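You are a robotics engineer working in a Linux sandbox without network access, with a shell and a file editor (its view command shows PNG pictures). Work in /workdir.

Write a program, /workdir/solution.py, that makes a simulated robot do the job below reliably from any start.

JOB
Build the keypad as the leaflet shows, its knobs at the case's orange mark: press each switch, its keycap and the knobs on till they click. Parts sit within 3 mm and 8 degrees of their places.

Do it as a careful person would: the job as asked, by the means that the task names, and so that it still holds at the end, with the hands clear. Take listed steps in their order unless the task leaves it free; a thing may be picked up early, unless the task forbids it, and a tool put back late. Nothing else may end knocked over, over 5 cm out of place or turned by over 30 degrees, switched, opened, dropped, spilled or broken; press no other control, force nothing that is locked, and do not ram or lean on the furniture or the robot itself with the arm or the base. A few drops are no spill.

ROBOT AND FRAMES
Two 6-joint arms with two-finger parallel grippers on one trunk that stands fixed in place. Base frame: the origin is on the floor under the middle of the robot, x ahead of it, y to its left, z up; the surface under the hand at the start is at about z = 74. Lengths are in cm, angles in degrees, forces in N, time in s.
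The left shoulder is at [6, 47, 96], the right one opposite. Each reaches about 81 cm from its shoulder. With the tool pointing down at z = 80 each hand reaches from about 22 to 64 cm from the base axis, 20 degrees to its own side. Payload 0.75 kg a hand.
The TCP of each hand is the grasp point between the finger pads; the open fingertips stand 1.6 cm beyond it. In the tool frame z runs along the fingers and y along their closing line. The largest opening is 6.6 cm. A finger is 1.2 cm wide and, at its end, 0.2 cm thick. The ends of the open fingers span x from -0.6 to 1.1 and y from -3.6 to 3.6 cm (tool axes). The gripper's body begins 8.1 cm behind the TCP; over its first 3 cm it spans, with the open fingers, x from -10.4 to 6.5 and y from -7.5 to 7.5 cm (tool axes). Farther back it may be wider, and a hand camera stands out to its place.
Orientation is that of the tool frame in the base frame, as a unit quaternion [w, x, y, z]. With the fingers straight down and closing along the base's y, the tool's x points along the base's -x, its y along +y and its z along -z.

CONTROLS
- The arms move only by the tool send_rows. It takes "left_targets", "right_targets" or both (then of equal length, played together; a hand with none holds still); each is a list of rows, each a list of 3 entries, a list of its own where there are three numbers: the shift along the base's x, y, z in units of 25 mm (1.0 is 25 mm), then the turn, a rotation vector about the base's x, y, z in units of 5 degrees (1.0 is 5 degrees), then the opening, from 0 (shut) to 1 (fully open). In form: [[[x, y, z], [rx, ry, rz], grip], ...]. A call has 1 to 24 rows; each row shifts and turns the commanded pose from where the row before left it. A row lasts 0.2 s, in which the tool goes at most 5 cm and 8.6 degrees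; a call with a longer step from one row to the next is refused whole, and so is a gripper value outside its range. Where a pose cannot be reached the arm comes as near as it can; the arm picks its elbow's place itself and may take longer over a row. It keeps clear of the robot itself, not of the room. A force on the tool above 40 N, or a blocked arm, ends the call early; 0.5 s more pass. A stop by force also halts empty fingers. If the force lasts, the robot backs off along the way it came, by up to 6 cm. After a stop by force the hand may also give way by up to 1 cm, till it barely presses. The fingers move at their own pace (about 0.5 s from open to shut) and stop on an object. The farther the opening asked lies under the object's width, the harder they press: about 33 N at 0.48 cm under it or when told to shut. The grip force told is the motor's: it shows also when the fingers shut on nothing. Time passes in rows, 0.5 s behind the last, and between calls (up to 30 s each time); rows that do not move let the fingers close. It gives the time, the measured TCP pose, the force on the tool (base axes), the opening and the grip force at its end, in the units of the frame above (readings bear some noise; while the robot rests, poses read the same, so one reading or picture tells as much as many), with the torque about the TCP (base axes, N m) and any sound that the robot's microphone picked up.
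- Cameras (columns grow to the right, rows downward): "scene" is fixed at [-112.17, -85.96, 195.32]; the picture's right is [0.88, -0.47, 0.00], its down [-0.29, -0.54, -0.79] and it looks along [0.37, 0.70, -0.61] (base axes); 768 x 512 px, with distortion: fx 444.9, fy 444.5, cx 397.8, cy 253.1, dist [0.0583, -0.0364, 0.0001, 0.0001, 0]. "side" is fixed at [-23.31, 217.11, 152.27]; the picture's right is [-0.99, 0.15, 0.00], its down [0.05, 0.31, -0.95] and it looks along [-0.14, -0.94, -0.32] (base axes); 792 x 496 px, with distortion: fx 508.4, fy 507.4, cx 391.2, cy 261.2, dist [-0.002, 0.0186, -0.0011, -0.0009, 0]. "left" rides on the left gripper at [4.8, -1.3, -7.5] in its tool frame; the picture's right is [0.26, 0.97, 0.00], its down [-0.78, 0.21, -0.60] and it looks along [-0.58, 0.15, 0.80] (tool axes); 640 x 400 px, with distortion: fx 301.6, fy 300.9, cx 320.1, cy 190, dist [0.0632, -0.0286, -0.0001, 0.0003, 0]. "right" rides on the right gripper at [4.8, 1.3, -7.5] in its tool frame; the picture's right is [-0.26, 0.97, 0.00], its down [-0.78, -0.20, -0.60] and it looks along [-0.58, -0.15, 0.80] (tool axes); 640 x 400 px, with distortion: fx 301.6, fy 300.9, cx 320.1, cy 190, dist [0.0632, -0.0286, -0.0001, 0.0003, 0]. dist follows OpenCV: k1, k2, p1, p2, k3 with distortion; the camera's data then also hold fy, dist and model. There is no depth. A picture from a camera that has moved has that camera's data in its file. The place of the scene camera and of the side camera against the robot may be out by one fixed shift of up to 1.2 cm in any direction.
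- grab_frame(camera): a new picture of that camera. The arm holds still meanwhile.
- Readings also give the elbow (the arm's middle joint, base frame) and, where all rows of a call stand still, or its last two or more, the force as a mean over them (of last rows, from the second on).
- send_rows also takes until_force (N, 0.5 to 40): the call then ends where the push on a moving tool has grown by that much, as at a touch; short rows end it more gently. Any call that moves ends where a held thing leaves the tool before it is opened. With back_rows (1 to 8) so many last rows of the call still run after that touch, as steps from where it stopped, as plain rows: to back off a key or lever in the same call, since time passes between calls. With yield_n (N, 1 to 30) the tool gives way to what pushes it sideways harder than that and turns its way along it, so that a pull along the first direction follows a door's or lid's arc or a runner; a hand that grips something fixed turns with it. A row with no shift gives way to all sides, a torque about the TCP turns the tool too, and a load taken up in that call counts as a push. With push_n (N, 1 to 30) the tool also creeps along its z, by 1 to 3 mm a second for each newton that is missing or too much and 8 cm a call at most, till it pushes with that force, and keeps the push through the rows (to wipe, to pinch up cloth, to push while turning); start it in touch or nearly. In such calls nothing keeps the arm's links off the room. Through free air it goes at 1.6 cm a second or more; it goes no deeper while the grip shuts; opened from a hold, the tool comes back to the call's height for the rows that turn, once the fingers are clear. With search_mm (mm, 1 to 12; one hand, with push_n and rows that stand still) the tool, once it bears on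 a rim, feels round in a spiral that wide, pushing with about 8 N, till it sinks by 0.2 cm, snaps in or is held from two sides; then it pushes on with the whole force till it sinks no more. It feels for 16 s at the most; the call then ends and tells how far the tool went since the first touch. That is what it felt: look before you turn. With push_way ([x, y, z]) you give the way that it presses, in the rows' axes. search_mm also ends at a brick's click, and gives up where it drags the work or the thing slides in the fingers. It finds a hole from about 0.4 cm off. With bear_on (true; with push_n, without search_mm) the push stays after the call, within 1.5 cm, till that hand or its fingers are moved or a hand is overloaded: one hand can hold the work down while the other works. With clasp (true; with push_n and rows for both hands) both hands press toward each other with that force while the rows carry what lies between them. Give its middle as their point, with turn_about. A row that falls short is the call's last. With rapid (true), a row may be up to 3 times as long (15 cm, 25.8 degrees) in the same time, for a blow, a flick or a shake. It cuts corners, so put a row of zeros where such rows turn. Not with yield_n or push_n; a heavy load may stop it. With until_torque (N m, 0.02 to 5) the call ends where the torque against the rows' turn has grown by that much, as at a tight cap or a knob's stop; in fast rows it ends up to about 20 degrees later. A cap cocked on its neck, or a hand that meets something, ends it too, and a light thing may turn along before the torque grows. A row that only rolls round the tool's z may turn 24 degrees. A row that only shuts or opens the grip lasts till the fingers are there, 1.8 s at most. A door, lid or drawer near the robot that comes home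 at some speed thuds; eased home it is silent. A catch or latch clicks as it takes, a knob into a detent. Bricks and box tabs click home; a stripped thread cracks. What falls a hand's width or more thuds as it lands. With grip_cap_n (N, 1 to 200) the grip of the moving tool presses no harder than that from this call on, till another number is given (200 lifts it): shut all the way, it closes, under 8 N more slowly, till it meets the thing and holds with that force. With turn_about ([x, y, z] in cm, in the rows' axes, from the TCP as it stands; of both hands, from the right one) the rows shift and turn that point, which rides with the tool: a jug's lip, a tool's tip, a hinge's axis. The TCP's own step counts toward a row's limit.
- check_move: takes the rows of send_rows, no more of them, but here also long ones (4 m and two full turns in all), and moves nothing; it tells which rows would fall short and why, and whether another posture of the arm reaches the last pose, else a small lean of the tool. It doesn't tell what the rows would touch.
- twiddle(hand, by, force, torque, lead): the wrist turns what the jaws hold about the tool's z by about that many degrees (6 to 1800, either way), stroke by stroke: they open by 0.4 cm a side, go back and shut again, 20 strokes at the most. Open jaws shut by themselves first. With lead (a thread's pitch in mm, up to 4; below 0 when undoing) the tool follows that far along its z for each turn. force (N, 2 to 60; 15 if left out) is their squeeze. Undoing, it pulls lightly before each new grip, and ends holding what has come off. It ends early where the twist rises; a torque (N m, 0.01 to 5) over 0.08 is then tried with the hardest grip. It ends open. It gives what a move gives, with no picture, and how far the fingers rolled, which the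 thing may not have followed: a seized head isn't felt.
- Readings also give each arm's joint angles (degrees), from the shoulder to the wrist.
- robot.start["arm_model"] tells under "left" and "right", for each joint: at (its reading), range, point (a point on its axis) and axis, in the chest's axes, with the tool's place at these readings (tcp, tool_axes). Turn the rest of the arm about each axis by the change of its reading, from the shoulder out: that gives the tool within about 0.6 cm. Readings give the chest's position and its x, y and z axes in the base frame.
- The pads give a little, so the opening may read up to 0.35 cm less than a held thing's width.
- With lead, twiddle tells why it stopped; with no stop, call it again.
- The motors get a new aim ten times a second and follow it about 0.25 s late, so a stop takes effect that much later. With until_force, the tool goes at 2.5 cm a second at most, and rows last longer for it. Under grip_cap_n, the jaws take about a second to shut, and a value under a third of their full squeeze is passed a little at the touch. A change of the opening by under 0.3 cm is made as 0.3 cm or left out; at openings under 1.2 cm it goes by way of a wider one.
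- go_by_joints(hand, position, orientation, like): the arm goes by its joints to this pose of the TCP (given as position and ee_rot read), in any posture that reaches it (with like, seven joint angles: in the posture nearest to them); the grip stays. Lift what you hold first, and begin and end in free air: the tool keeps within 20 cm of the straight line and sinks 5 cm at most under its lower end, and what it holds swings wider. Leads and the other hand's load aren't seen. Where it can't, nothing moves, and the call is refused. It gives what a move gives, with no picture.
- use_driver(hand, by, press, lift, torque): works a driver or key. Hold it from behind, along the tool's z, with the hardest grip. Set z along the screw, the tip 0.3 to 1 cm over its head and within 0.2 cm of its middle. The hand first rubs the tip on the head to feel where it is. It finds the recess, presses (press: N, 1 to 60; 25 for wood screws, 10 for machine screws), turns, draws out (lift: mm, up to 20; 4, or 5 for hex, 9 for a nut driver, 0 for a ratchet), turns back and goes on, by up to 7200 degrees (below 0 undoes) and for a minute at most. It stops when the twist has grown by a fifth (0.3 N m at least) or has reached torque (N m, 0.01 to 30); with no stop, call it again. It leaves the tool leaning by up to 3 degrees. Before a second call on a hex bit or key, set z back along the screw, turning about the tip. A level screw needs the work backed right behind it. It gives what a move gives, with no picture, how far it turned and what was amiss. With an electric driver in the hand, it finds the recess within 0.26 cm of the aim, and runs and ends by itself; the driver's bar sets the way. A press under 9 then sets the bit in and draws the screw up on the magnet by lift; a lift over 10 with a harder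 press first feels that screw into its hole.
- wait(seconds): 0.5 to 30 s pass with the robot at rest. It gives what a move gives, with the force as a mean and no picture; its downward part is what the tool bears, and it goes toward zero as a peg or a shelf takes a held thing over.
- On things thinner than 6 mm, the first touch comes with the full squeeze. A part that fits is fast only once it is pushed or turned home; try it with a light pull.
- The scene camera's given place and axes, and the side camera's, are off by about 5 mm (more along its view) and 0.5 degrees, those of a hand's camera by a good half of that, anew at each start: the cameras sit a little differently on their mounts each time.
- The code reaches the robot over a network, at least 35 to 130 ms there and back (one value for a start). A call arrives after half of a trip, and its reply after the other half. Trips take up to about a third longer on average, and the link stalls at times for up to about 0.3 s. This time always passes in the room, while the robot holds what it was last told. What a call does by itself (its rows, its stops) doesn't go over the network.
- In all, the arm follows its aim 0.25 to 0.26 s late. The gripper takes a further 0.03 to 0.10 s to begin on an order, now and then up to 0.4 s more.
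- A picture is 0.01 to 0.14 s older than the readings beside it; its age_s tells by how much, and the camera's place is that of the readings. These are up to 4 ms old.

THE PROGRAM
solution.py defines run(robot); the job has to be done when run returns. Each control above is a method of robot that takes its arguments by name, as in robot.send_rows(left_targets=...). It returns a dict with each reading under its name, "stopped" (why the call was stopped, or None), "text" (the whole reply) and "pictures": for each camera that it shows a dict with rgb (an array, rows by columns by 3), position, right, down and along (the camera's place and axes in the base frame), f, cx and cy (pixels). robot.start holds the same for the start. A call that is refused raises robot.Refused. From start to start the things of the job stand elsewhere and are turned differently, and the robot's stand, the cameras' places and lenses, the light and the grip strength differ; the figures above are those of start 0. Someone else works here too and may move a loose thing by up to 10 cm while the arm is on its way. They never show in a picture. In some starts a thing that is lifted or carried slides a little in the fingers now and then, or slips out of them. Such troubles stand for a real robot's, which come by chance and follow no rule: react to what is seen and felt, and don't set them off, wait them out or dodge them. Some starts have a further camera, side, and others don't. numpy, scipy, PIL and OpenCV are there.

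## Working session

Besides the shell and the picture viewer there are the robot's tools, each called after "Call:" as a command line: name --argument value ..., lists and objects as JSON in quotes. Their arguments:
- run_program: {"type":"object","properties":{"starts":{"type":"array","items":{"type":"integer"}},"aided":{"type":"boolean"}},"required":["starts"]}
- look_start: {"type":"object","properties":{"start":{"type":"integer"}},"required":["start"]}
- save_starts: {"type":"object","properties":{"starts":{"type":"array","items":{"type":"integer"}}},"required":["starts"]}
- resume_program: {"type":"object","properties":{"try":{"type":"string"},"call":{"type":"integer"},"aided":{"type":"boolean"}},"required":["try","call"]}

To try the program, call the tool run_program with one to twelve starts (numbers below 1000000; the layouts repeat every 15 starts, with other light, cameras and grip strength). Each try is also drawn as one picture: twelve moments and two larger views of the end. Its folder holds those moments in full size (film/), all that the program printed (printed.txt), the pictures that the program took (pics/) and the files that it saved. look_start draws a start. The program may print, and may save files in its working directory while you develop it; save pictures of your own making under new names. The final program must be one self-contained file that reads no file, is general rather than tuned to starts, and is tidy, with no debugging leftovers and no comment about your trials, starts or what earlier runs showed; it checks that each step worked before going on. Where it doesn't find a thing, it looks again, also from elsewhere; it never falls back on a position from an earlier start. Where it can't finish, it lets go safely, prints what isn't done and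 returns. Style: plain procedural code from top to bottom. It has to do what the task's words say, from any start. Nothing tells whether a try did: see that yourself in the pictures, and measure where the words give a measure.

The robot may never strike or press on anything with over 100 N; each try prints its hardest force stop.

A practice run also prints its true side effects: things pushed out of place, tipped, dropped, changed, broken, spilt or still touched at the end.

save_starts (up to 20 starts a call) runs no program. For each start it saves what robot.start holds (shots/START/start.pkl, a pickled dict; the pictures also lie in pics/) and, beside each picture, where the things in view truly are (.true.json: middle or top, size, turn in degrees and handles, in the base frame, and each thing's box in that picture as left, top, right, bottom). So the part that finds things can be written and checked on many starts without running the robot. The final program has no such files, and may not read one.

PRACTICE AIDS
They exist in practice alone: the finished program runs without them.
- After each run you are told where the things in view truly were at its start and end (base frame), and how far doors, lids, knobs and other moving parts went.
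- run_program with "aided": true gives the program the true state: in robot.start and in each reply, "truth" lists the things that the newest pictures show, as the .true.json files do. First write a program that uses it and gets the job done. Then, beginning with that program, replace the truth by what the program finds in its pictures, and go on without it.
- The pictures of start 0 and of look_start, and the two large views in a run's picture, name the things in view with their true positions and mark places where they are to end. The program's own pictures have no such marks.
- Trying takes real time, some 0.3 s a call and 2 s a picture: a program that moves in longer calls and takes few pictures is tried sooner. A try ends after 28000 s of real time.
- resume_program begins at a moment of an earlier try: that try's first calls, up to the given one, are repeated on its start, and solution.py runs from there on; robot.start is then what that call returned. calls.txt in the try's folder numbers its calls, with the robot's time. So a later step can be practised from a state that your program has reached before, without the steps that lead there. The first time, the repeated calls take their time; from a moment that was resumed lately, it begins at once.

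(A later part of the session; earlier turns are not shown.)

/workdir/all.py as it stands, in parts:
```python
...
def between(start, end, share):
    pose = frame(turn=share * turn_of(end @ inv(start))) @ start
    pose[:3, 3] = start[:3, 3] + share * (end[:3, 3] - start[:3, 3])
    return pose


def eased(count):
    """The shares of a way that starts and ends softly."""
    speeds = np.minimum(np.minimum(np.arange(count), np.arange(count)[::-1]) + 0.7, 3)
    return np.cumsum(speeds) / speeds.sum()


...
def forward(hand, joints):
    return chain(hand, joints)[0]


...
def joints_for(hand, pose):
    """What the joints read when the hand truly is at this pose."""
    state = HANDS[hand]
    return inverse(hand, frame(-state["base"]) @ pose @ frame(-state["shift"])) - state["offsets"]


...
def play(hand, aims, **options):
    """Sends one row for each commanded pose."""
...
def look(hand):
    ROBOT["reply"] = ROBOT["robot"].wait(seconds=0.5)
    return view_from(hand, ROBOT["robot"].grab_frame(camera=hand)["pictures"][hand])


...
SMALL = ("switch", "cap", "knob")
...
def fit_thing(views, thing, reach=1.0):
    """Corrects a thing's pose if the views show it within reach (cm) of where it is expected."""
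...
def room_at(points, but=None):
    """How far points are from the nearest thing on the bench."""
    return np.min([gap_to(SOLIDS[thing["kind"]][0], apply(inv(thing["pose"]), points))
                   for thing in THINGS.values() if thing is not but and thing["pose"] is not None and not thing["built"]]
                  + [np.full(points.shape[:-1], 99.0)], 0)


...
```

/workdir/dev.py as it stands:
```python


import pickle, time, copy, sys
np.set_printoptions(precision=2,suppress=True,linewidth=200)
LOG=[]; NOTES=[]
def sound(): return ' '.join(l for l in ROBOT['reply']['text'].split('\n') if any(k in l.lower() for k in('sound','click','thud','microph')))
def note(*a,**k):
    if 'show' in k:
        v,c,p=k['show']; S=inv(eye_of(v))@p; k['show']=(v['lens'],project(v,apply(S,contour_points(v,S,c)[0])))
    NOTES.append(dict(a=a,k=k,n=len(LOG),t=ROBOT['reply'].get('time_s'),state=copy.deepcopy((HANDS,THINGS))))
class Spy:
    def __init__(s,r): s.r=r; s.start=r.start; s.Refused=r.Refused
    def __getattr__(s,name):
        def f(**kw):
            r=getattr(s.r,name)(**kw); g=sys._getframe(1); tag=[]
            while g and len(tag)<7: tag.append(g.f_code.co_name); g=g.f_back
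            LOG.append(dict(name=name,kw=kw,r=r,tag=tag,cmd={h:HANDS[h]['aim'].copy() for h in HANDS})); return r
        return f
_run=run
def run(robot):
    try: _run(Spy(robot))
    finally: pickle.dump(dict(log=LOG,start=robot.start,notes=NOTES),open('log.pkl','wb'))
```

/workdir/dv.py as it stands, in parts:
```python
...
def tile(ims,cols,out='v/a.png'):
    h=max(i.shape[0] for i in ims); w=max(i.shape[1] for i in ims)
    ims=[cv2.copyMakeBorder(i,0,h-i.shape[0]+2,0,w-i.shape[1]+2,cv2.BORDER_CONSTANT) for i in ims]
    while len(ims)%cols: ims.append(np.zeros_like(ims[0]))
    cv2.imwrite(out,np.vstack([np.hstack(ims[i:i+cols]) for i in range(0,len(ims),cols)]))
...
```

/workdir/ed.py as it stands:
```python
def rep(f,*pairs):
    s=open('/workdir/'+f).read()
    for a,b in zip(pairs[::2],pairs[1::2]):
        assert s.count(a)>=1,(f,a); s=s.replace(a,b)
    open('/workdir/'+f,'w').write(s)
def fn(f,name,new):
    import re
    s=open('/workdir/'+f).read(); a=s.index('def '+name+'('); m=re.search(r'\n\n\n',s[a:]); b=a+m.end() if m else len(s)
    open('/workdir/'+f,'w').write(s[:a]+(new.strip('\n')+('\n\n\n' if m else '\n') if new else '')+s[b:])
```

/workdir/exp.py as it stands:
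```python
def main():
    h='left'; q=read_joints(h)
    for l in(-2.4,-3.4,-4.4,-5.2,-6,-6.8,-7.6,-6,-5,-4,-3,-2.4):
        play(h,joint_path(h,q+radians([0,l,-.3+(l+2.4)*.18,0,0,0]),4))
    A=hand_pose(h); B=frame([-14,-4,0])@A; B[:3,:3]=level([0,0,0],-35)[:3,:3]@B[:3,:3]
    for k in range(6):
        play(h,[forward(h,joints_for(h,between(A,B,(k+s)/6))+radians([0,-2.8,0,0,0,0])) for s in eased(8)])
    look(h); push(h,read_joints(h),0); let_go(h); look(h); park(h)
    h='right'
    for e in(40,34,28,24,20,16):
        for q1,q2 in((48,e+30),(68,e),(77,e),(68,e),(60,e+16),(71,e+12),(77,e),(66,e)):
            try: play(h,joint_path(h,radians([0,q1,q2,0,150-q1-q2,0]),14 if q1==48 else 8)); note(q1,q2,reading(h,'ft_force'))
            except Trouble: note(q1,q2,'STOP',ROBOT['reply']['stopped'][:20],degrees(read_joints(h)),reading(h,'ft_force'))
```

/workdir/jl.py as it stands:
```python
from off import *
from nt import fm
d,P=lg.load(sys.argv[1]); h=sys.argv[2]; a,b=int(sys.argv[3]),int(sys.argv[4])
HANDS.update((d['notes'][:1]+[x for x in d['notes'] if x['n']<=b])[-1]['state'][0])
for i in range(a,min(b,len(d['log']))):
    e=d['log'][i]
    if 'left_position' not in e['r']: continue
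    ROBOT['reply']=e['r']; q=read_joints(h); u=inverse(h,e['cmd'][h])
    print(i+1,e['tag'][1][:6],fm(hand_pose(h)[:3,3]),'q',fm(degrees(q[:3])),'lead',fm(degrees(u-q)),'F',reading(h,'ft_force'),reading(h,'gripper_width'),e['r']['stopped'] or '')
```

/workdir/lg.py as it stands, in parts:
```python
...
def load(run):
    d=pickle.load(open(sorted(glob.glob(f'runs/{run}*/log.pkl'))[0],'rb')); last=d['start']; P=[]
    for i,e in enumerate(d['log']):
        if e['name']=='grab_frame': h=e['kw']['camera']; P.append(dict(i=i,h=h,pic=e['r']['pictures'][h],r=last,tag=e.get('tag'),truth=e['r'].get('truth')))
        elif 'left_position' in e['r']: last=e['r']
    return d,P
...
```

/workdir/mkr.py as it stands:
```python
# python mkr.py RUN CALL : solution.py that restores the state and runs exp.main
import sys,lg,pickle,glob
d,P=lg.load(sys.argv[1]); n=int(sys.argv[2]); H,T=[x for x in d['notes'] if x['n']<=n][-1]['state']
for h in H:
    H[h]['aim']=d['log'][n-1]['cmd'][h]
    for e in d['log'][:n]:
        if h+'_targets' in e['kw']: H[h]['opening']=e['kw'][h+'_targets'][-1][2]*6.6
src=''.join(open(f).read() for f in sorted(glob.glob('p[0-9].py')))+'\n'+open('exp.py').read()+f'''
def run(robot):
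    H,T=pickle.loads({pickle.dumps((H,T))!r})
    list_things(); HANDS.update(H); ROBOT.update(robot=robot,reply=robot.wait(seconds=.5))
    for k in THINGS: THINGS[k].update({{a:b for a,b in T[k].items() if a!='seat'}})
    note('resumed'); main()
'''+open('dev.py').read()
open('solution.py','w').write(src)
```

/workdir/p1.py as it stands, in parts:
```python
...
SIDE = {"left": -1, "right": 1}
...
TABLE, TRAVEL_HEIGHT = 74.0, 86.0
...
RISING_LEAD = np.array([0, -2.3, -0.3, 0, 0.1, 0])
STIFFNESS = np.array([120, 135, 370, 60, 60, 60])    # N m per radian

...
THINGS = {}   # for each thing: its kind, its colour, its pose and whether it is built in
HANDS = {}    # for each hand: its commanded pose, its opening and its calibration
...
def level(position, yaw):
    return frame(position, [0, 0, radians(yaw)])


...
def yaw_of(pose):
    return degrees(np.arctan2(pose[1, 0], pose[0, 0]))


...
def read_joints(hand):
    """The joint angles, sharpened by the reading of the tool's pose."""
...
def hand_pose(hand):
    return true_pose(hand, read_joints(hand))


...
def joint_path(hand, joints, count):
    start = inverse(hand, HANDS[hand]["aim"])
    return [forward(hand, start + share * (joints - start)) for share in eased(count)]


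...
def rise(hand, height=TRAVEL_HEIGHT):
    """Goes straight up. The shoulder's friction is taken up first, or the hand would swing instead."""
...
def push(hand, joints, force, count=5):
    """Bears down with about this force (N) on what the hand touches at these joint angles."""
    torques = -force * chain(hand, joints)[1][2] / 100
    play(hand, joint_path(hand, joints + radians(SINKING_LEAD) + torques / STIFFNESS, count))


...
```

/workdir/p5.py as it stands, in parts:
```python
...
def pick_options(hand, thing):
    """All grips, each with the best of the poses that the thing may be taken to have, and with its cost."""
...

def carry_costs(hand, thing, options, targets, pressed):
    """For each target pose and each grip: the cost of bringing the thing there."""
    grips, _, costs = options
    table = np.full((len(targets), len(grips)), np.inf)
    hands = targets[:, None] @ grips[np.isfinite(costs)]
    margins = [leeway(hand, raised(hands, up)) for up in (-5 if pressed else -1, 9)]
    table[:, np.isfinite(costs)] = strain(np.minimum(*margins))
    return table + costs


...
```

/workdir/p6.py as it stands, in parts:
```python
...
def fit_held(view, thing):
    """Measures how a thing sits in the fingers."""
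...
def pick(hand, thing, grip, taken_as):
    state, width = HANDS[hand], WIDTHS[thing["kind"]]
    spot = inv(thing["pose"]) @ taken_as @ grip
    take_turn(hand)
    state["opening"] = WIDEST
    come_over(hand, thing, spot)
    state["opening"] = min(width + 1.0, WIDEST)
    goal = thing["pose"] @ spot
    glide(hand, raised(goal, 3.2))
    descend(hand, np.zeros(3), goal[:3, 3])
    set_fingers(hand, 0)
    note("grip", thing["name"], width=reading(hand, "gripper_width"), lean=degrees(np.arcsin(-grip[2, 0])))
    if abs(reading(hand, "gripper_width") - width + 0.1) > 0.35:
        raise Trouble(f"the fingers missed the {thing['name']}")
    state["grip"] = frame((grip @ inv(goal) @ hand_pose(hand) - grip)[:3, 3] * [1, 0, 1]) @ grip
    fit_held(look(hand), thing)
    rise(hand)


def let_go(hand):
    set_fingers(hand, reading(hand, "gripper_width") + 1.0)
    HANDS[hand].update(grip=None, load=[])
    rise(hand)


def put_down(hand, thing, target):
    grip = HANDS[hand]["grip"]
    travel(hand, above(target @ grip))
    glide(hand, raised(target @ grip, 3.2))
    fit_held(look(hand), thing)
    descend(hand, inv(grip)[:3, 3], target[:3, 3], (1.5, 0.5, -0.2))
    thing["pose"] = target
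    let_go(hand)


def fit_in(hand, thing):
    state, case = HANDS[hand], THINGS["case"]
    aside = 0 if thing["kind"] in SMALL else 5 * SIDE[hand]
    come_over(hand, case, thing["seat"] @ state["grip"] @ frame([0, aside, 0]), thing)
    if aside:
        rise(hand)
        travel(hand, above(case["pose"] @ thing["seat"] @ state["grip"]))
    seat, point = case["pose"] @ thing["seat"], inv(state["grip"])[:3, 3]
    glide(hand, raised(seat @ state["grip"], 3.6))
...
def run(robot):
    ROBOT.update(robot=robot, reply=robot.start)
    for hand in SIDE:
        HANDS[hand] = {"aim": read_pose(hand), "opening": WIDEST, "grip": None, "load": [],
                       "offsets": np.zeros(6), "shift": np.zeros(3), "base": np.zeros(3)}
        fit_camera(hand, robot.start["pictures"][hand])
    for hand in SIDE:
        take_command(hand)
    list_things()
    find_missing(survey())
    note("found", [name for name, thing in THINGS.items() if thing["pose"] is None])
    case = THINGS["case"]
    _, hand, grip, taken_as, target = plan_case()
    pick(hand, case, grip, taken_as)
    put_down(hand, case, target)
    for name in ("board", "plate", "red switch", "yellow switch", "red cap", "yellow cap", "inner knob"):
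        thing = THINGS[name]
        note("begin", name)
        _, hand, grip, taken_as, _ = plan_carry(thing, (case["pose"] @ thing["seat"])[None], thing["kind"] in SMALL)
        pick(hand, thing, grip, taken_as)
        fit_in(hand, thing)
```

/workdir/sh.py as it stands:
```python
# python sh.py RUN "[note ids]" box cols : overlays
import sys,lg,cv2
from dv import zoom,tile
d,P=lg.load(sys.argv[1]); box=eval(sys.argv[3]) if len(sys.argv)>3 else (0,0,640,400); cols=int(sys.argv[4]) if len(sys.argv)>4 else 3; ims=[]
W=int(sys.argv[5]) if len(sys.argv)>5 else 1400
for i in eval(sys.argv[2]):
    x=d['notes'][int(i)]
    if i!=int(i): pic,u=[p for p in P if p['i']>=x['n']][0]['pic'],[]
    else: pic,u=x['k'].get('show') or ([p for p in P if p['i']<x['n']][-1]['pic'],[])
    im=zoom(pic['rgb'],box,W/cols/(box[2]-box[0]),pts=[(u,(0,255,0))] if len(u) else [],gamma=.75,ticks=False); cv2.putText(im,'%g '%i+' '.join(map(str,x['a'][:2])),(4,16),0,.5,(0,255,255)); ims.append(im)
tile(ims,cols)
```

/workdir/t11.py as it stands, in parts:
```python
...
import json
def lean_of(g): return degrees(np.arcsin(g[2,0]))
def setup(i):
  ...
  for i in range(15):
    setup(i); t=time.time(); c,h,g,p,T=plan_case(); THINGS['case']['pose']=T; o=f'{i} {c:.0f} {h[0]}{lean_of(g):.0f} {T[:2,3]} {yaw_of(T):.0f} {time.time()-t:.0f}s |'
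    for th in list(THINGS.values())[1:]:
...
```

```bash
cd /workdir && python jl.py 018 left 0 10 | cut -c1-160; python - <<'EOF'
import lg
for r in('018','017'):
  d,P=lg.load(r)
  for e in d['log'][-6:]: print(e['r'].get('time_s'),e['r'].get('left_torque'),len(e['kw'].get('left_targets',[])))
EOF
```

```text
1 run [50.10 6.61 74.22] q [-45.19 70.21 41.19] lead [0.16 -0.58 -0.51 0.10 -0.31 0.24] F [-1.9, 1.3, 6.8] 6.16 
2 main [50.09 6.61 74.24] q [-45.19 70.02 41.56] lead [0.00 -2.21 -0.67 -0.01 0.34 -0.02] F [17.5, -16.6, -3.5] 6.2 
3 main [49.96 6.68 74.24] q [-45.17 69.93 41.67] lead [-0.02 -3.12 -0.96 0.20 0.05 -0.12] F [-3.9, 3.8, -11.9] 6.16 
4 main [49.98 6.68 74.46] q [-45.17 69.90 41.30] lead [-0.02 -4.09 -0.76 0.20 -0.52 -0.08] F [-7.0, 7.4, -14.8] 6.16 
5 main [50.09 6.56 74.59] q [-45.20 69.83 41.20] lead [0.01 -4.82 -0.81 0.09 -0.29 -0.02] F [14.4, -13.5, -17.5] 6.16 
6 main [49.96 6.63 74.24] q [-45.18 70.06 41.41] lead [-0.01 -5.85 -1.16 0.29 -0.10 0.10] F [3.2, -2.4, -2.6] 6.16 stopped in row 4 (left hand): the force on th
163.7 [-0.15, 0.44, 0.02] 0
165.2 [0.55, 0.36, 0.11] 4
166.6 [-0.28, -0.4, -0.05] 4
168.0 [-0.25, -0.26, -0.07] 4
169.4 [0.13, 0.02, -0.06] 4
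171.0 [0.22, 0.08, 0.03] 4
158.5 [0.12, 0.2, 0.06] 6
160.3 [0.26, 0.25, 0.06] 6
161.5 [-0.07, 0.54, -0.03] 2
162.6 [-0.13, 0.45, 0.0] 0
None None 0
166.5 [0.31, 0.22, 0.0] 16
```

```bash
cd /workdir && python - <<'EOF'
from ed import *
rep('exp.py','(-2.4,-3.4,-4.4,-5.2,-6,-6.8,-7.6,-6,-5,-4,-3,-2.4)','(-2.4,)','''        play(h,[forward(h,joints_for(h,between(A,B,(k+s)/6))+radians([0,-2.8,0,0,0,0])) for s in eased(8)])
''','''        try: play(h,[forward(h,joints_for(h,between(A,B,(k+s)/6))+radians([0,-2.8,0,0,0,0])) for s in eased(8)])
        except Trouble: pass
''')
EOF
python mkr.py 017 103
```

```text
(no output)
```

Call:
resume_program --try "017_start14" --call 103 --aided true

```text
start 14: the program ran to its end; ended at 311 s after 66 calls; force stops 3, the hardest at 40 N; side effects: none; picture: runs/019_start14/film.png
truly, at the start (base frame, cm): keypad case middle [50.3, 6.9, 75.1], turned -4.0 degrees; keypad board middle [49.5, 37.2, 76.7], turned -101.0 degrees; switch plate middle [57.4, 35.6, 76.0], turned -101.0 degrees; red key switch middle [58.7, -23.5, 75.6], turned -80.0 degrees; yellow key switch middle [56.9, -12.8, 75.6], turned -80.0 degrees; green key switch middle [59.3, -27.0, 75.6], turned -80.0 degrees; blue key switch middle [57.5, -16.4, 75.6], turned -80.0 degrees; purple key switch middle [58.1, -19.9, 75.6], turned -80.0 degrees; red keycap middle [43.3, -2.7, 74.5], turned -167.0 degrees; yellow keycap middle [43.8, -24.5, 74.5], turned 1.0 degrees; green keycap middle [52.7, -3.8, 74.5], turned 38.0 degrees; blue keycap middle [62.2, -35.4, 74.5], turned 27.0 degrees; purple keycap middle [50.2, -18.7, 74.5], turned 77.0 degrees; brass knob middle [49.5, -13.9, 74.8], turned 172.0 degrees; brass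 knob middle [40.9, -9.1, 74.8], turned 175.0 degrees; switch holder middle [58.1, -19.9, 74.4], turned -80.0 degrees
truly, at the end (base frame, cm): keypad case middle [37.2, 3.4, 75.1], turned -37.0 degrees; keypad board middle [49.5, 37.2, 76.7], turned -101.0 degrees; switch plate middle [57.4, 35.6, 76.0], turned -101.0 degrees; red key switch middle [58.7, -23.5, 75.6], turned -80.0 degrees; green key switch middle [59.3, -27.0, 75.6], turned -80.0 degrees; purple key switch middle [58.1, -19.9, 75.6], turned -80.0 degrees; red keycap middle [41.5, -4.8, 74.5], turned -127.0 degrees; yellow keycap middle [43.8, -24.5, 74.5], turned 1.0 degrees; blue keycap middle [62.2, -35.4, 74.5], turned 27.0 degrees; purple keycap middle [50.2, -18.7, 74.5], turned 77.0 degrees; brass knob middle [40.9, -9.1, 74.8], turned 175.0 degrees; plate rest middle [53.4, 36.4, 74.9], turned -101.0 degrees; gold thumb nut middle [46.0, 70.0, 74.6], turned -90.0 degrees; lithium cell middle [53.8, 67.3, 77.6], turned -90.0 degrees; switch holder middle [58.1, -19.9, 74.4], turned -80.0 degrees; lithium cell middle [59.2, 67.3, 77.6], turned -90.0 degrees
```

```bash
cd /workdir && python jl.py 019 left 0 14 | cut -c1-140; python nt.py 019 | cut -d' ' -f3- | paste - - - - 
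```

```text
1 run [50.10 6.61 74.22] q [-45.19 70.21 41.19] lead [0.16 -0.58 -0.51 0.10 -0.31 0.24] F [-1.9, 1.3, 6.8] 6.16 
2 main [50.09 6.60 74.24] q [-45.19 70.04 41.51] lead [0.00 -2.23 -0.62 -0.01 0.30 -0.02] F [17.5, -16.6, -3.6] 6.2 
3 main [48.85 6.86 74.27] q [-45.82 66.81 48.06] lead [-1.28 -2.92 0.24 -0.41 0.09 1.06] F [18.2, -11.5, -7.9] 6.2 
4 main [46.30 6.02 74.27] q [-48.05 64.06 53.62] lead [-1.02 -2.93 0.29 -0.42 -0.21 0.77] F [14.2, -8.3, -8.0] 6.2 
5 main [43.94 5.41 74.26] q [-50.00 61.60 58.62] lead [-1.12 -2.79 0.03 -0.23 -0.18 0.63] F [17.3, -14.5, -8.2] 6.2 
6 main [41.72 4.68 74.26] q [-52.11 59.61 62.72] lead [-1.12 -2.79 -0.02 -0.50 0.08 0.86] F [16.9, -13.8, -8.1] 6.2 
7 main [39.28 3.83 74.30] q [-54.42 57.87 66.17] lead [-0.99 -2.75 -0.02 -0.31 0.12 0.59] F [11.8, -9.2, -8.4] 6.2 
8 main [36.94 3.11 74.28] q [-56.72 56.42 69.17] lead [-0.93 -2.74 -0.08 -0.47 0.21 0.55] F [15.4, -14.4, -8.5] 6.2 
9 main [36.90 3.11 74.28] q [-56.76 56.38 69.27] lead [-0.89 -2.69 -0.18 -0.49 0.29 0.64] F [14.3, -11.9, -8.0] 6.2 
11 push [36.89 3.12 74.26] q [-56.73 56.33 69.41] lead [-0.03 -0.30 -0.45 0.14 -0.17 -0.08] F [-6.9, 11.3, 6.5] 6.2 
12 set_fi [36.86 3.05 74.08] q [-56.79 56.69 69.09] lead [0.03 -0.66 -0.13 0.14 -0.27 -0.06] F [-7.0, 13.7, 2.9] 6.59 
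13 rise [36.88 2.88 83.36] q [-56.79 47.98 65.39] lead [-0.01 -2.63 -0.89 0.02 0.50 0.24] F [-1.6, 0.5, -7.9] 6.59 
14 main [36.89 2.83 83.43] q [-56.80 47.93 65.34] lead [0.01 -2.59 -0.84 0.03 0.53 0.25] F [-0.2, 0.4, -7.3] 6.59 
resumed 	48 70 [-13.50 1.70 3.30] 	68 40 [-22.70 1.10 1.90] 	77 40 STOP stopped in row 7 (ri [-0.05 72.85 40.23 0.52 36.53 -1.38] [-2.40 0.00 0.40] 
68 40 [-0.30 -0.80 -7.60] 	60 56 [22.40 -1.00 -5.90] 	71 52 STOP stopped in row 8 (ri [0.02 66.81 53.06 0.09 28.88 -0.51] [-9.50 0.00 1.00] 	77 40 STOP stopped in row 6 (ri [0.09 69.37 48.17 -0.07 30.07 -0.98] [16.50 -0.60 1.40] 
66 40 [1.30 0.30 -6.90] 	48 64 [20.00 -0.60 -3.00] 	68 34 [-26.80 0.20 0.80] 	77 34 [-13.80 0.70 7.50] 
68 34 [-2.00 -0.50 -6.40] 	60 50 [24.10 0.20 -3.70] 	71 46 [-19.40 0.00 7.90] 	77 34 [-28.60 -0.20 9.60] 
66 34 [0.00 0.30 -7.00] 	48 58 [21.40 -0.80 -0.80] 	68 28 [-28.70 1.20 -0.90] 	77 28 [1.20 0.40 3.60] 
68 28 [0.30 0.30 -6.30] 	60 44 [26.80 1.00 -2.30] 	71 40 [-20.80 -0.30 4.50] 	77 28 [-27.20 0.40 1.40] 
66 28 [11.50 0.10 -6.10] 	48 54 [23.70 0.00 -0.50] 	68 24 [-28.70 0.10 -2.60] 	77 24 [5.60 0.50 3.90] 
68 24 [0.10 -1.30 -7.60] 	60 40 [27.90 0.60 -2.00] 	71 36 [-19.40 -0.30 4.40] 	77 24 [-27.90 0.50 1.70] 
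66 24 [6.50 0.70 -5.90] 	48 50 [24.70 0.30 1.00] 	68 20 [-27.40 0.90 -2.80] 	77 20 [-9.40 0.70 4.00] 
68 20 [2.30 -1.70 -6.70] 	60 36 [29.80 0.00 -0.20] 	71 32 [-14.30 -0.30 3.40] 	77 20 [-27.80 -0.10 1.40] 
66 20 [10.60 0.20 -4.50] 	48 46 [25.70 -1.20 1.80] 	68 16 [-18.80 -0.50 -2.20] 	77 16 [3.00 1.00 4.20] 
68 16 [16.90 0.10 -3.80] 	60 32 [31.40 -0.70 0.60] 	71 28 [-24.90 0.70 0.90] 	77 16 [-26.20 -0.40 0.40] 
66 16 [6.50 -0.30 -4.70] 			
```

```bash
cd /workdir && python - <<'EOF'
from ed import *
fn('p5.py','plan_case','''
def slide_poses(start, shifts, turns, share):
    """Where a thing is after a share of each of these shifts (cm) and turns (degrees)."""
    poses = np.tile(start, (len(turns), 1, 1))
    poses[:, :3, :3] = Rotation.from_euler("z", share * turns[:, None], degrees=True).as_matrix() @ start[:3, :3]
    poses[:, :2, 3] += share * shifts
    return poses


def plan_case():
    """Chooses where to slide the case so that the hands can build well, along a way that is free.
    Gives what that gains, and the hand, the grip, the shift and the turn."""
    case = THINGS["case"]
    start = level(case["pose"][:3, 3], yaw_of(case["pose"]))
    moves = np.array([[0, 0, 0]] + [[x - start[0, 3], y - start[1, 3], turn]
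                                    for x in np.arange(27, 49, 1.5) for y in range(-8, 16, 2) for turn in range(-96, 97, 12)])
    rim = np.array([[x, y, 0, 1] for x in range(-10, 11, 2) for y in (-3.1, 3.1)] + [[x, 0, 0, 1] for x in (-10, 10)])
    rooms = []
    for share in np.linspace(0, 1, 13):
        points = np.einsum("nij,kj->nki", slide_poses(start, moves[:, :2], moves[:, 2], share), rim)[..., :3]
        rooms.append(np.minimum(room_at(points, case), points[..., 0] - 19.5).min(1))
    free = np.min(rooms, 0) >= min(1.2, rooms[0][0] - 0.2)
    moves, costs = moves[free], 4 * np.maximum(3.5 - rooms[-1][free], 0) ** 2
    halfway, places = (slide_poses(start, moves[:, :2], moves[:, 2], share) for share in (0.5, 1))
    for thing in THINGS.values():
        if thing is not case and thing["pose"] is not None and not thing["built"]:
            own = [carry_costs(hand, pick_options(hand, thing), places @ thing["seat"], thing["kind"] in SMALL).min(1)
                   for hand in SIDE]
            costs += np.minimum(np.min(own, 0), 20) * (1 if thing["kind"] in SMALL else 3)
    plans = []
    for hand in SIDE:
        options = pick_options(hand, case)
        total = costs[:, None] + np.maximum(carry_costs(hand, options, halfway), carry_costs(hand, options, places))
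        move, grip = np.unravel_index(total.argmin(), total.shape)
        plans.append((costs[0] - total.min(), hand, options[0][grip], moves[move, :2], moves[move, 2]))
    return max(plans, key=lambda plan: plan[0])
''')
rep('p5.py','def carry_costs(hand, thing, options, targets, pressed):','def carry_costs(hand, options, targets, pressed=False):','carry_costs(hand, thing, options, targets, pressed)','carry_costs(hand, options, targets, pressed)')
rep('p6.py','''    fit_held(look(hand), thing)
    rise(hand)
''','''    fit_held(look(hand), thing)


def slide_case():
    """The case is too heavy to lift, so it is slid to where both hands reach it well."""
    case = THINGS["case"]
    for _ in range(3):
        gain, hand, grip, shift, turn = plan_case()
        note("slide", gain, hand, shift, turn)
        if gain < 8:
            return
        pick(hand, case, grip, case["pose"])
        poses = [slide_poses(case["pose"], shift, np.array([turn]), share)[0] @ HANDS[hand]["grip"]
                 for share in np.r_[0, eased(int(6 + max(1.5 * norm(shift), abs(turn) / 3)))]]
        joints = joints_for(hand, np.array(poses)) + radians(SLIDING_LEAD)
        play(hand, joint_path(hand, joints[0], 3) + [forward(hand, angles) for angles in joints])
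        push(hand, read_joints(hand), -3)
        case["pose"] = hand_pose(hand) @ inv(HANDS[hand]["grip"])
        case["pose"] = level([*case["pose"][:2, 3], TABLE], yaw_of(case["pose"]))
        let_go(hand)
        fit_thing([look(hand)], case)
''','''    _, hand, grip, taken_as, target = plan_case()
    pick(hand, case, grip, taken_as)
    put_down(hand, case, target)
''','''    slide_case()
''','''        fit_in(hand, thing)''','''        rise(hand)
        fit_in(hand, thing)''')
rep('p1.py','STIFFNESS =','SLIDING_LEAD = np.array([0, -2.7, 0, 0, 0, 0])\nSTIFFNESS =')
rep('t11.py',"c,h,g,p,T=plan_case(); THINGS['case']['pose']=T; o=f'{i} {c:.0f} {h[0]}{lean_of(g):.0f} {T[:2,3]} {yaw_of(T):.0f} {time.time()-t:.0f}s |'","""o=f'{i} '
    for k in range(3):
        c,h,g,sh,tu=plan_case(); T=THINGS['case']['pose']
        if c<8: break
        T=THINGS['case']['pose']=slide_poses(T,sh,np.array([tu]),1)[0]; o+=f'{c:.0f} {h[0]}{lean_of(g):.0f} {T[:2,3]} {yaw_of(T):.0f} {time.time()-t:.0f}s |'""","degrees(np.arcsin(g[2,0]))","degrees(np.arcsin(-g[2,0]))")
EOF
python t11.py; sh mk
```

```text
0 257 r-33 [33. -2.] -39 2s | l0 l0 r-12* r-33(6)* r-9* r-27* r-18* r-3 r-6 r-15 r0 r0 r0 r0
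1 251 r39 [34.5 -6. ] -44 2s | l-9 l-27(6) r0* r-12* r0* r-6* r-3* r-18 r0 r-9 - r0 r0 r0
2 165 l3 [33.  0.] 128 2s | l0 l0 r-15* r-27* r-12* r-21* r-18* r0 r0 r27 r0 r0 r-3 r-6
3 178 l3 [37.5  4. ] 20 1s | l0 l0 r12* r33(5)* r-6* r-21* r-18* r0 r3 r45(11) r-9 r-15 l-12 l-24
4 250 l-24 [34.5  0. ] -31 2s | l0 l0 r-3* r-24 r0* r-15 r-9 r-3 r-3 r-3 r0 r0 r0 r0
5 190 l-18 [36.  0.] 21 2s | l0 l-3 r-6* r30(6)* r-3* r21* r-12* r-3 r0 - r0 r-3 r-9 r-15
6 162 l6 [33.  4.] -151 1s | l0 l-15 r-24* r39(8)* r-21* r33(5)* r30* l9 r-15 r-12 r-6 r6 - r-18
7  l0 l0 l-33(inf) l-27* l-33(inf) l-33(5)* l45(12)* l-21 l-21 l-3 l-33(inf) l-18 l-30 l-3
8 141 l-9 [34.5 12. ] 39 1s | l0 l0 r15* r30(6)* r21* r-27* r-33(6)* l0 r15 r-15 r24 r-30(5) l-33(5) l-24
9 192 r36 [42.  6.] -95 1s |63 l3 [36.  4.] 1 2s |11 l0 [33.  6.] 49 3s | l0 l0 r-6* r18* r-3* r-12* r-12* r-3 r0 r9 r-6 r-12 r-18 l-6
10 231 l9 [31.5  0. ] 123 2s | l0 l0 r-12* r-27* r-9* r-21* r-15* r12 r0 r0 r0 r0 r-3 r-18
11 167 l-3 [31.5  4. ] -123 1s | l0 l0 r24* r24* r12* r18* r15* l-15 r18 l-18 r9 r18 r-3 l-9
12 15 r-12 [34.5 -2. ] -43 2s | l-3 l-21 r-12* r-33(5)* r-9* r-24* r-18* r0 r-3 r21 r0 r-6 r0 r0
13 156 l0 [31.5  0. ] -97 1s | l0 l0 r-15* r-24* r15* r-21* r-18* r-12 r-6 l42(10) - r-3 r0 r-3
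14 187 l-9 [31.5  0. ] 92 2s | l0 l0 r-6* r-12* r6* r-9* r-6* r-6 r0 r18 r-3 r0 r-3 r-9
```

Call:
run_program --starts '[14]' --aided true

```text
start 14: the program crashed; ended at 210 s after 127 calls; force stops 0; side effects: none; picture: runs/020_start14/film.png
truly, at the start (base frame, cm): keypad case middle [50.3, 6.9, 75.1], turned -4.0 degrees; keypad board middle [49.5, 37.2, 76.7], turned -101.0 degrees; switch plate middle [57.4, 35.6, 76.0], turned -101.0 degrees; red key switch middle [58.7, -23.5, 75.6], turned -80.0 degrees; yellow key switch middle [56.9, -12.8, 75.6], turned -80.0 degrees; green key switch middle [59.3, -27.0, 75.6], turned -80.0 degrees; blue key switch middle [57.5, -16.4, 75.6], turned -80.0 degrees; purple key switch middle [58.1, -19.9, 75.6], turned -80.0 degrees; red keycap middle [43.3, -2.7, 74.5], turned -167.0 degrees; yellow keycap middle [43.8, -24.5, 74.5], turned 1.0 degrees; green keycap middle [52.7, -3.8, 74.5], turned 38.0 degrees; blue keycap middle [62.2, -35.4, 74.5], turned 27.0 degrees; purple keycap middle [50.2, -18.7, 74.5], turned 77.0 degrees; brass knob middle [49.5, -13.9, 74.8], turned 172.0 degrees; brass knob middle [40.9, -9.1, 74.8], turned 175.0 degrees; switch holder middle [58.1, -19.9, 74.4], turned -80.0 degrees
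truly, at the end (base frame, cm): keypad case middle [32.0, 0.6, 75.1], turned 91.0 degrees; keypad board middle [45.8, 38.4, 74.9], turned -103.0 degrees; switch plate middle [57.4, 35.6, 76.0], turned -101.0 degrees; red key switch middle [58.7, -23.5, 75.6], turned -80.0 degrees; yellow key switch middle [56.9, -12.8, 75.6], turned -80.0 degrees; green key switch middle [59.3, -27.0, 75.6], turned -80.0 degrees; blue key switch middle [57.5, -16.4, 75.6], turned -80.0 degrees; purple key switch middle [58.1, -19.9, 75.6], turned -80.0 degrees; red keycap middle [43.3, -2.7, 74.5], turned -167.0 degrees; yellow keycap middle [43.8, -24.5, 74.5], turned 1.0 degrees; green keycap middle [52.7, -3.8, 74.5], turned 38.0 degrees; blue keycap middle [62.2, -35.4, 74.5], turned 27.0 degrees; purple keycap middle [50.2, -18.7, 74.5], turned 77.0 degrees; brass knob middle [49.5, -13.9, 74.8], turned 172.0 degrees; brass knob middle [40.9, -9.1, 74.8], turned 175.0 degrees; plate rest middle [53.4, 36.4, 74.9], turned -101.0 degrees
Traceback (most recent call last):
  File "solution.py", line 1061, in run
    try: _run(Spy(robot))
         ~~~~^^^^^^^^^^^^
  File "solution.py", line 1039, in run
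    rise(hand)
    ~~~~^^^^^^
  File "solution.py", line 245, in rise
    play(hand, aims + [raised(aims[-1], way * share ** 1.5) for share in eased(int(4 + way))])
    ~~~~^^^^^^^^^^^^^^^^^^^^^^^^^^^^^^^^^^^^^^^^^^^^^^^^^^^^^^^^^^^^^^^^^^^^^^^^^^^^^^^^^^^^^^
  File "solution.py", line 196, in play
    raise Trouble(f"the {hand} hand was stopped")
<run_path>.Trouble: the left hand was stopped
```

```bash
cd /workdir; python nt.py 020 "" 16 | cut -c1-170
```

```text
#16 c88 found [] 
#17 c88 slide 187.87 left [-18.39 -6.52] 96.00 
#18 c94 fit case True n=174 sup=0.95 moved=[0.21 0.02 0.02] yaw=-0.07
#19 c101 descend left miss=[-0.00 -0.00 0.04] lead=-0.47
#20 c102 grip case width=6.20 lean=-9.00
#21 c104 held case n=164 sup=0.91 d=[0.01 0.00 -0.06 0.60 0.07 -0.17]
#22 c111 fit case True n=175 sup=0.95 moved=[-0.01 0.11 0.06] yaw=-1.29
#23 c111 slide 0.68 left [-0.05 -2.48] 0.00 
#24 c111 begin board 
#25 c116 fit board True n=227 sup=1.00 moved=[0.01 -0.05 -0.09] yaw=0.31
#26 c123 descend left miss=[0.01 0.00 -0.04] lead=-0.06
#27 c124 grip board width=3.94 lean=0.00
#28 c126 held board n=228 sup=1.00 d=[-0.01 0.01 0.00 -0.35 -0.03 0.30]
```

```bash
cd /workdir && python jl.py 020 left 119 128 | cut -c1-260; python sh.py 020 "[25,28]" "(0,0,640,400)" 2; python - <<'EOF'
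import lg
d,P=lg.load('020'); print(d['log'][-1]['r']['text'][-420:]); print(d['log'][-2]['r']['truth'][:2])
EOF
```

```text
120 steer [49.37 36.73 76.53] q [-14.07 44.40 86.91] lead [0.16 -0.09 -0.02 -0.05 -0.46 -0.07] F [3.0, -1.1, 5.3] 4.99 
121 steer [49.36 36.72 76.18] q [-14.10 44.84 86.95] lead [0.10 -0.08 -0.10 -0.10 -0.41 -0.15] F [1.2, -0.3, 4.6] 4.99 
122 steer [49.32 36.74 75.88] q [-14.08 45.22 86.97] lead [0.08 -0.07 -0.24 -0.06 -0.40 -0.13] F [0.1, 1.0, 3.9] 4.99 
123 steer [49.29 36.76 75.75] q [-14.08 45.37 86.99] lead [0.09 -0.02 -0.31 -0.09 -0.45 -0.16] F [-0.4, 0.5, 4.8] 4.99 
124 set_fi [49.38 36.74 75.75] q [-14.06 45.35 87.05] lead [0.07 0.00 -0.37 -0.08 -0.14 0.14] F [-0.2, 0.4, 6.4] 3.94 
125 pick [49.38 36.74 75.75] q [-14.06 45.35 87.05] lead [0.07 0.00 -0.37 -0.08 -0.14 0.14] F [-0.1, -0.3, 6.2] 3.94 
127 rise [49.52 36.66 83.82] q [-14.12 36.65 83.79] lead [0.05 -2.20 -0.80 -0.15 0.43 0.17] F [4.6, -2.0, 1.9] 0.0 stopped in row 15 (left hand): the held thing left the tool; the commanded pose is now the measured one
, 0.0]
right_gripper_width: 6.59
right_gripper_force: 0.1
right_joint angles: [6.2, -11.0, 0.0, 127.1, 2.5, 63.5, 6.8]
right_elbow: [6.08, -47.0, 126.6]
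left joints allow a turn about the tool's z of: [80.0, -260.0]
chest position: [-0.0, -0.01, 96.01]
chest axes: [[1.0, 0.0, 0.0], [0.0, 1.0, 0.0], [0.0, 0.0, 1.0]]
stopped in row 15 (left hand): the held thing left the tool; the commanded pose is now the measured one
[{'name': 'keypad case', 'centre': [32.0, 0.6, 75.1], 'size': [20.0, 6.2, 2.2], 'yaw': 91.0, 'tilt': 0, 'foot_top_z': [74.0, 76.2]}, {'name': 'keypad board', 'centre': [49.6, 37.1, 76.7], 'size': [18.0, 4.0, 1.8], 'yaw': -101.0, 'tilt': 0, 'foot_top_z': [75.8, 77.6]}]
```

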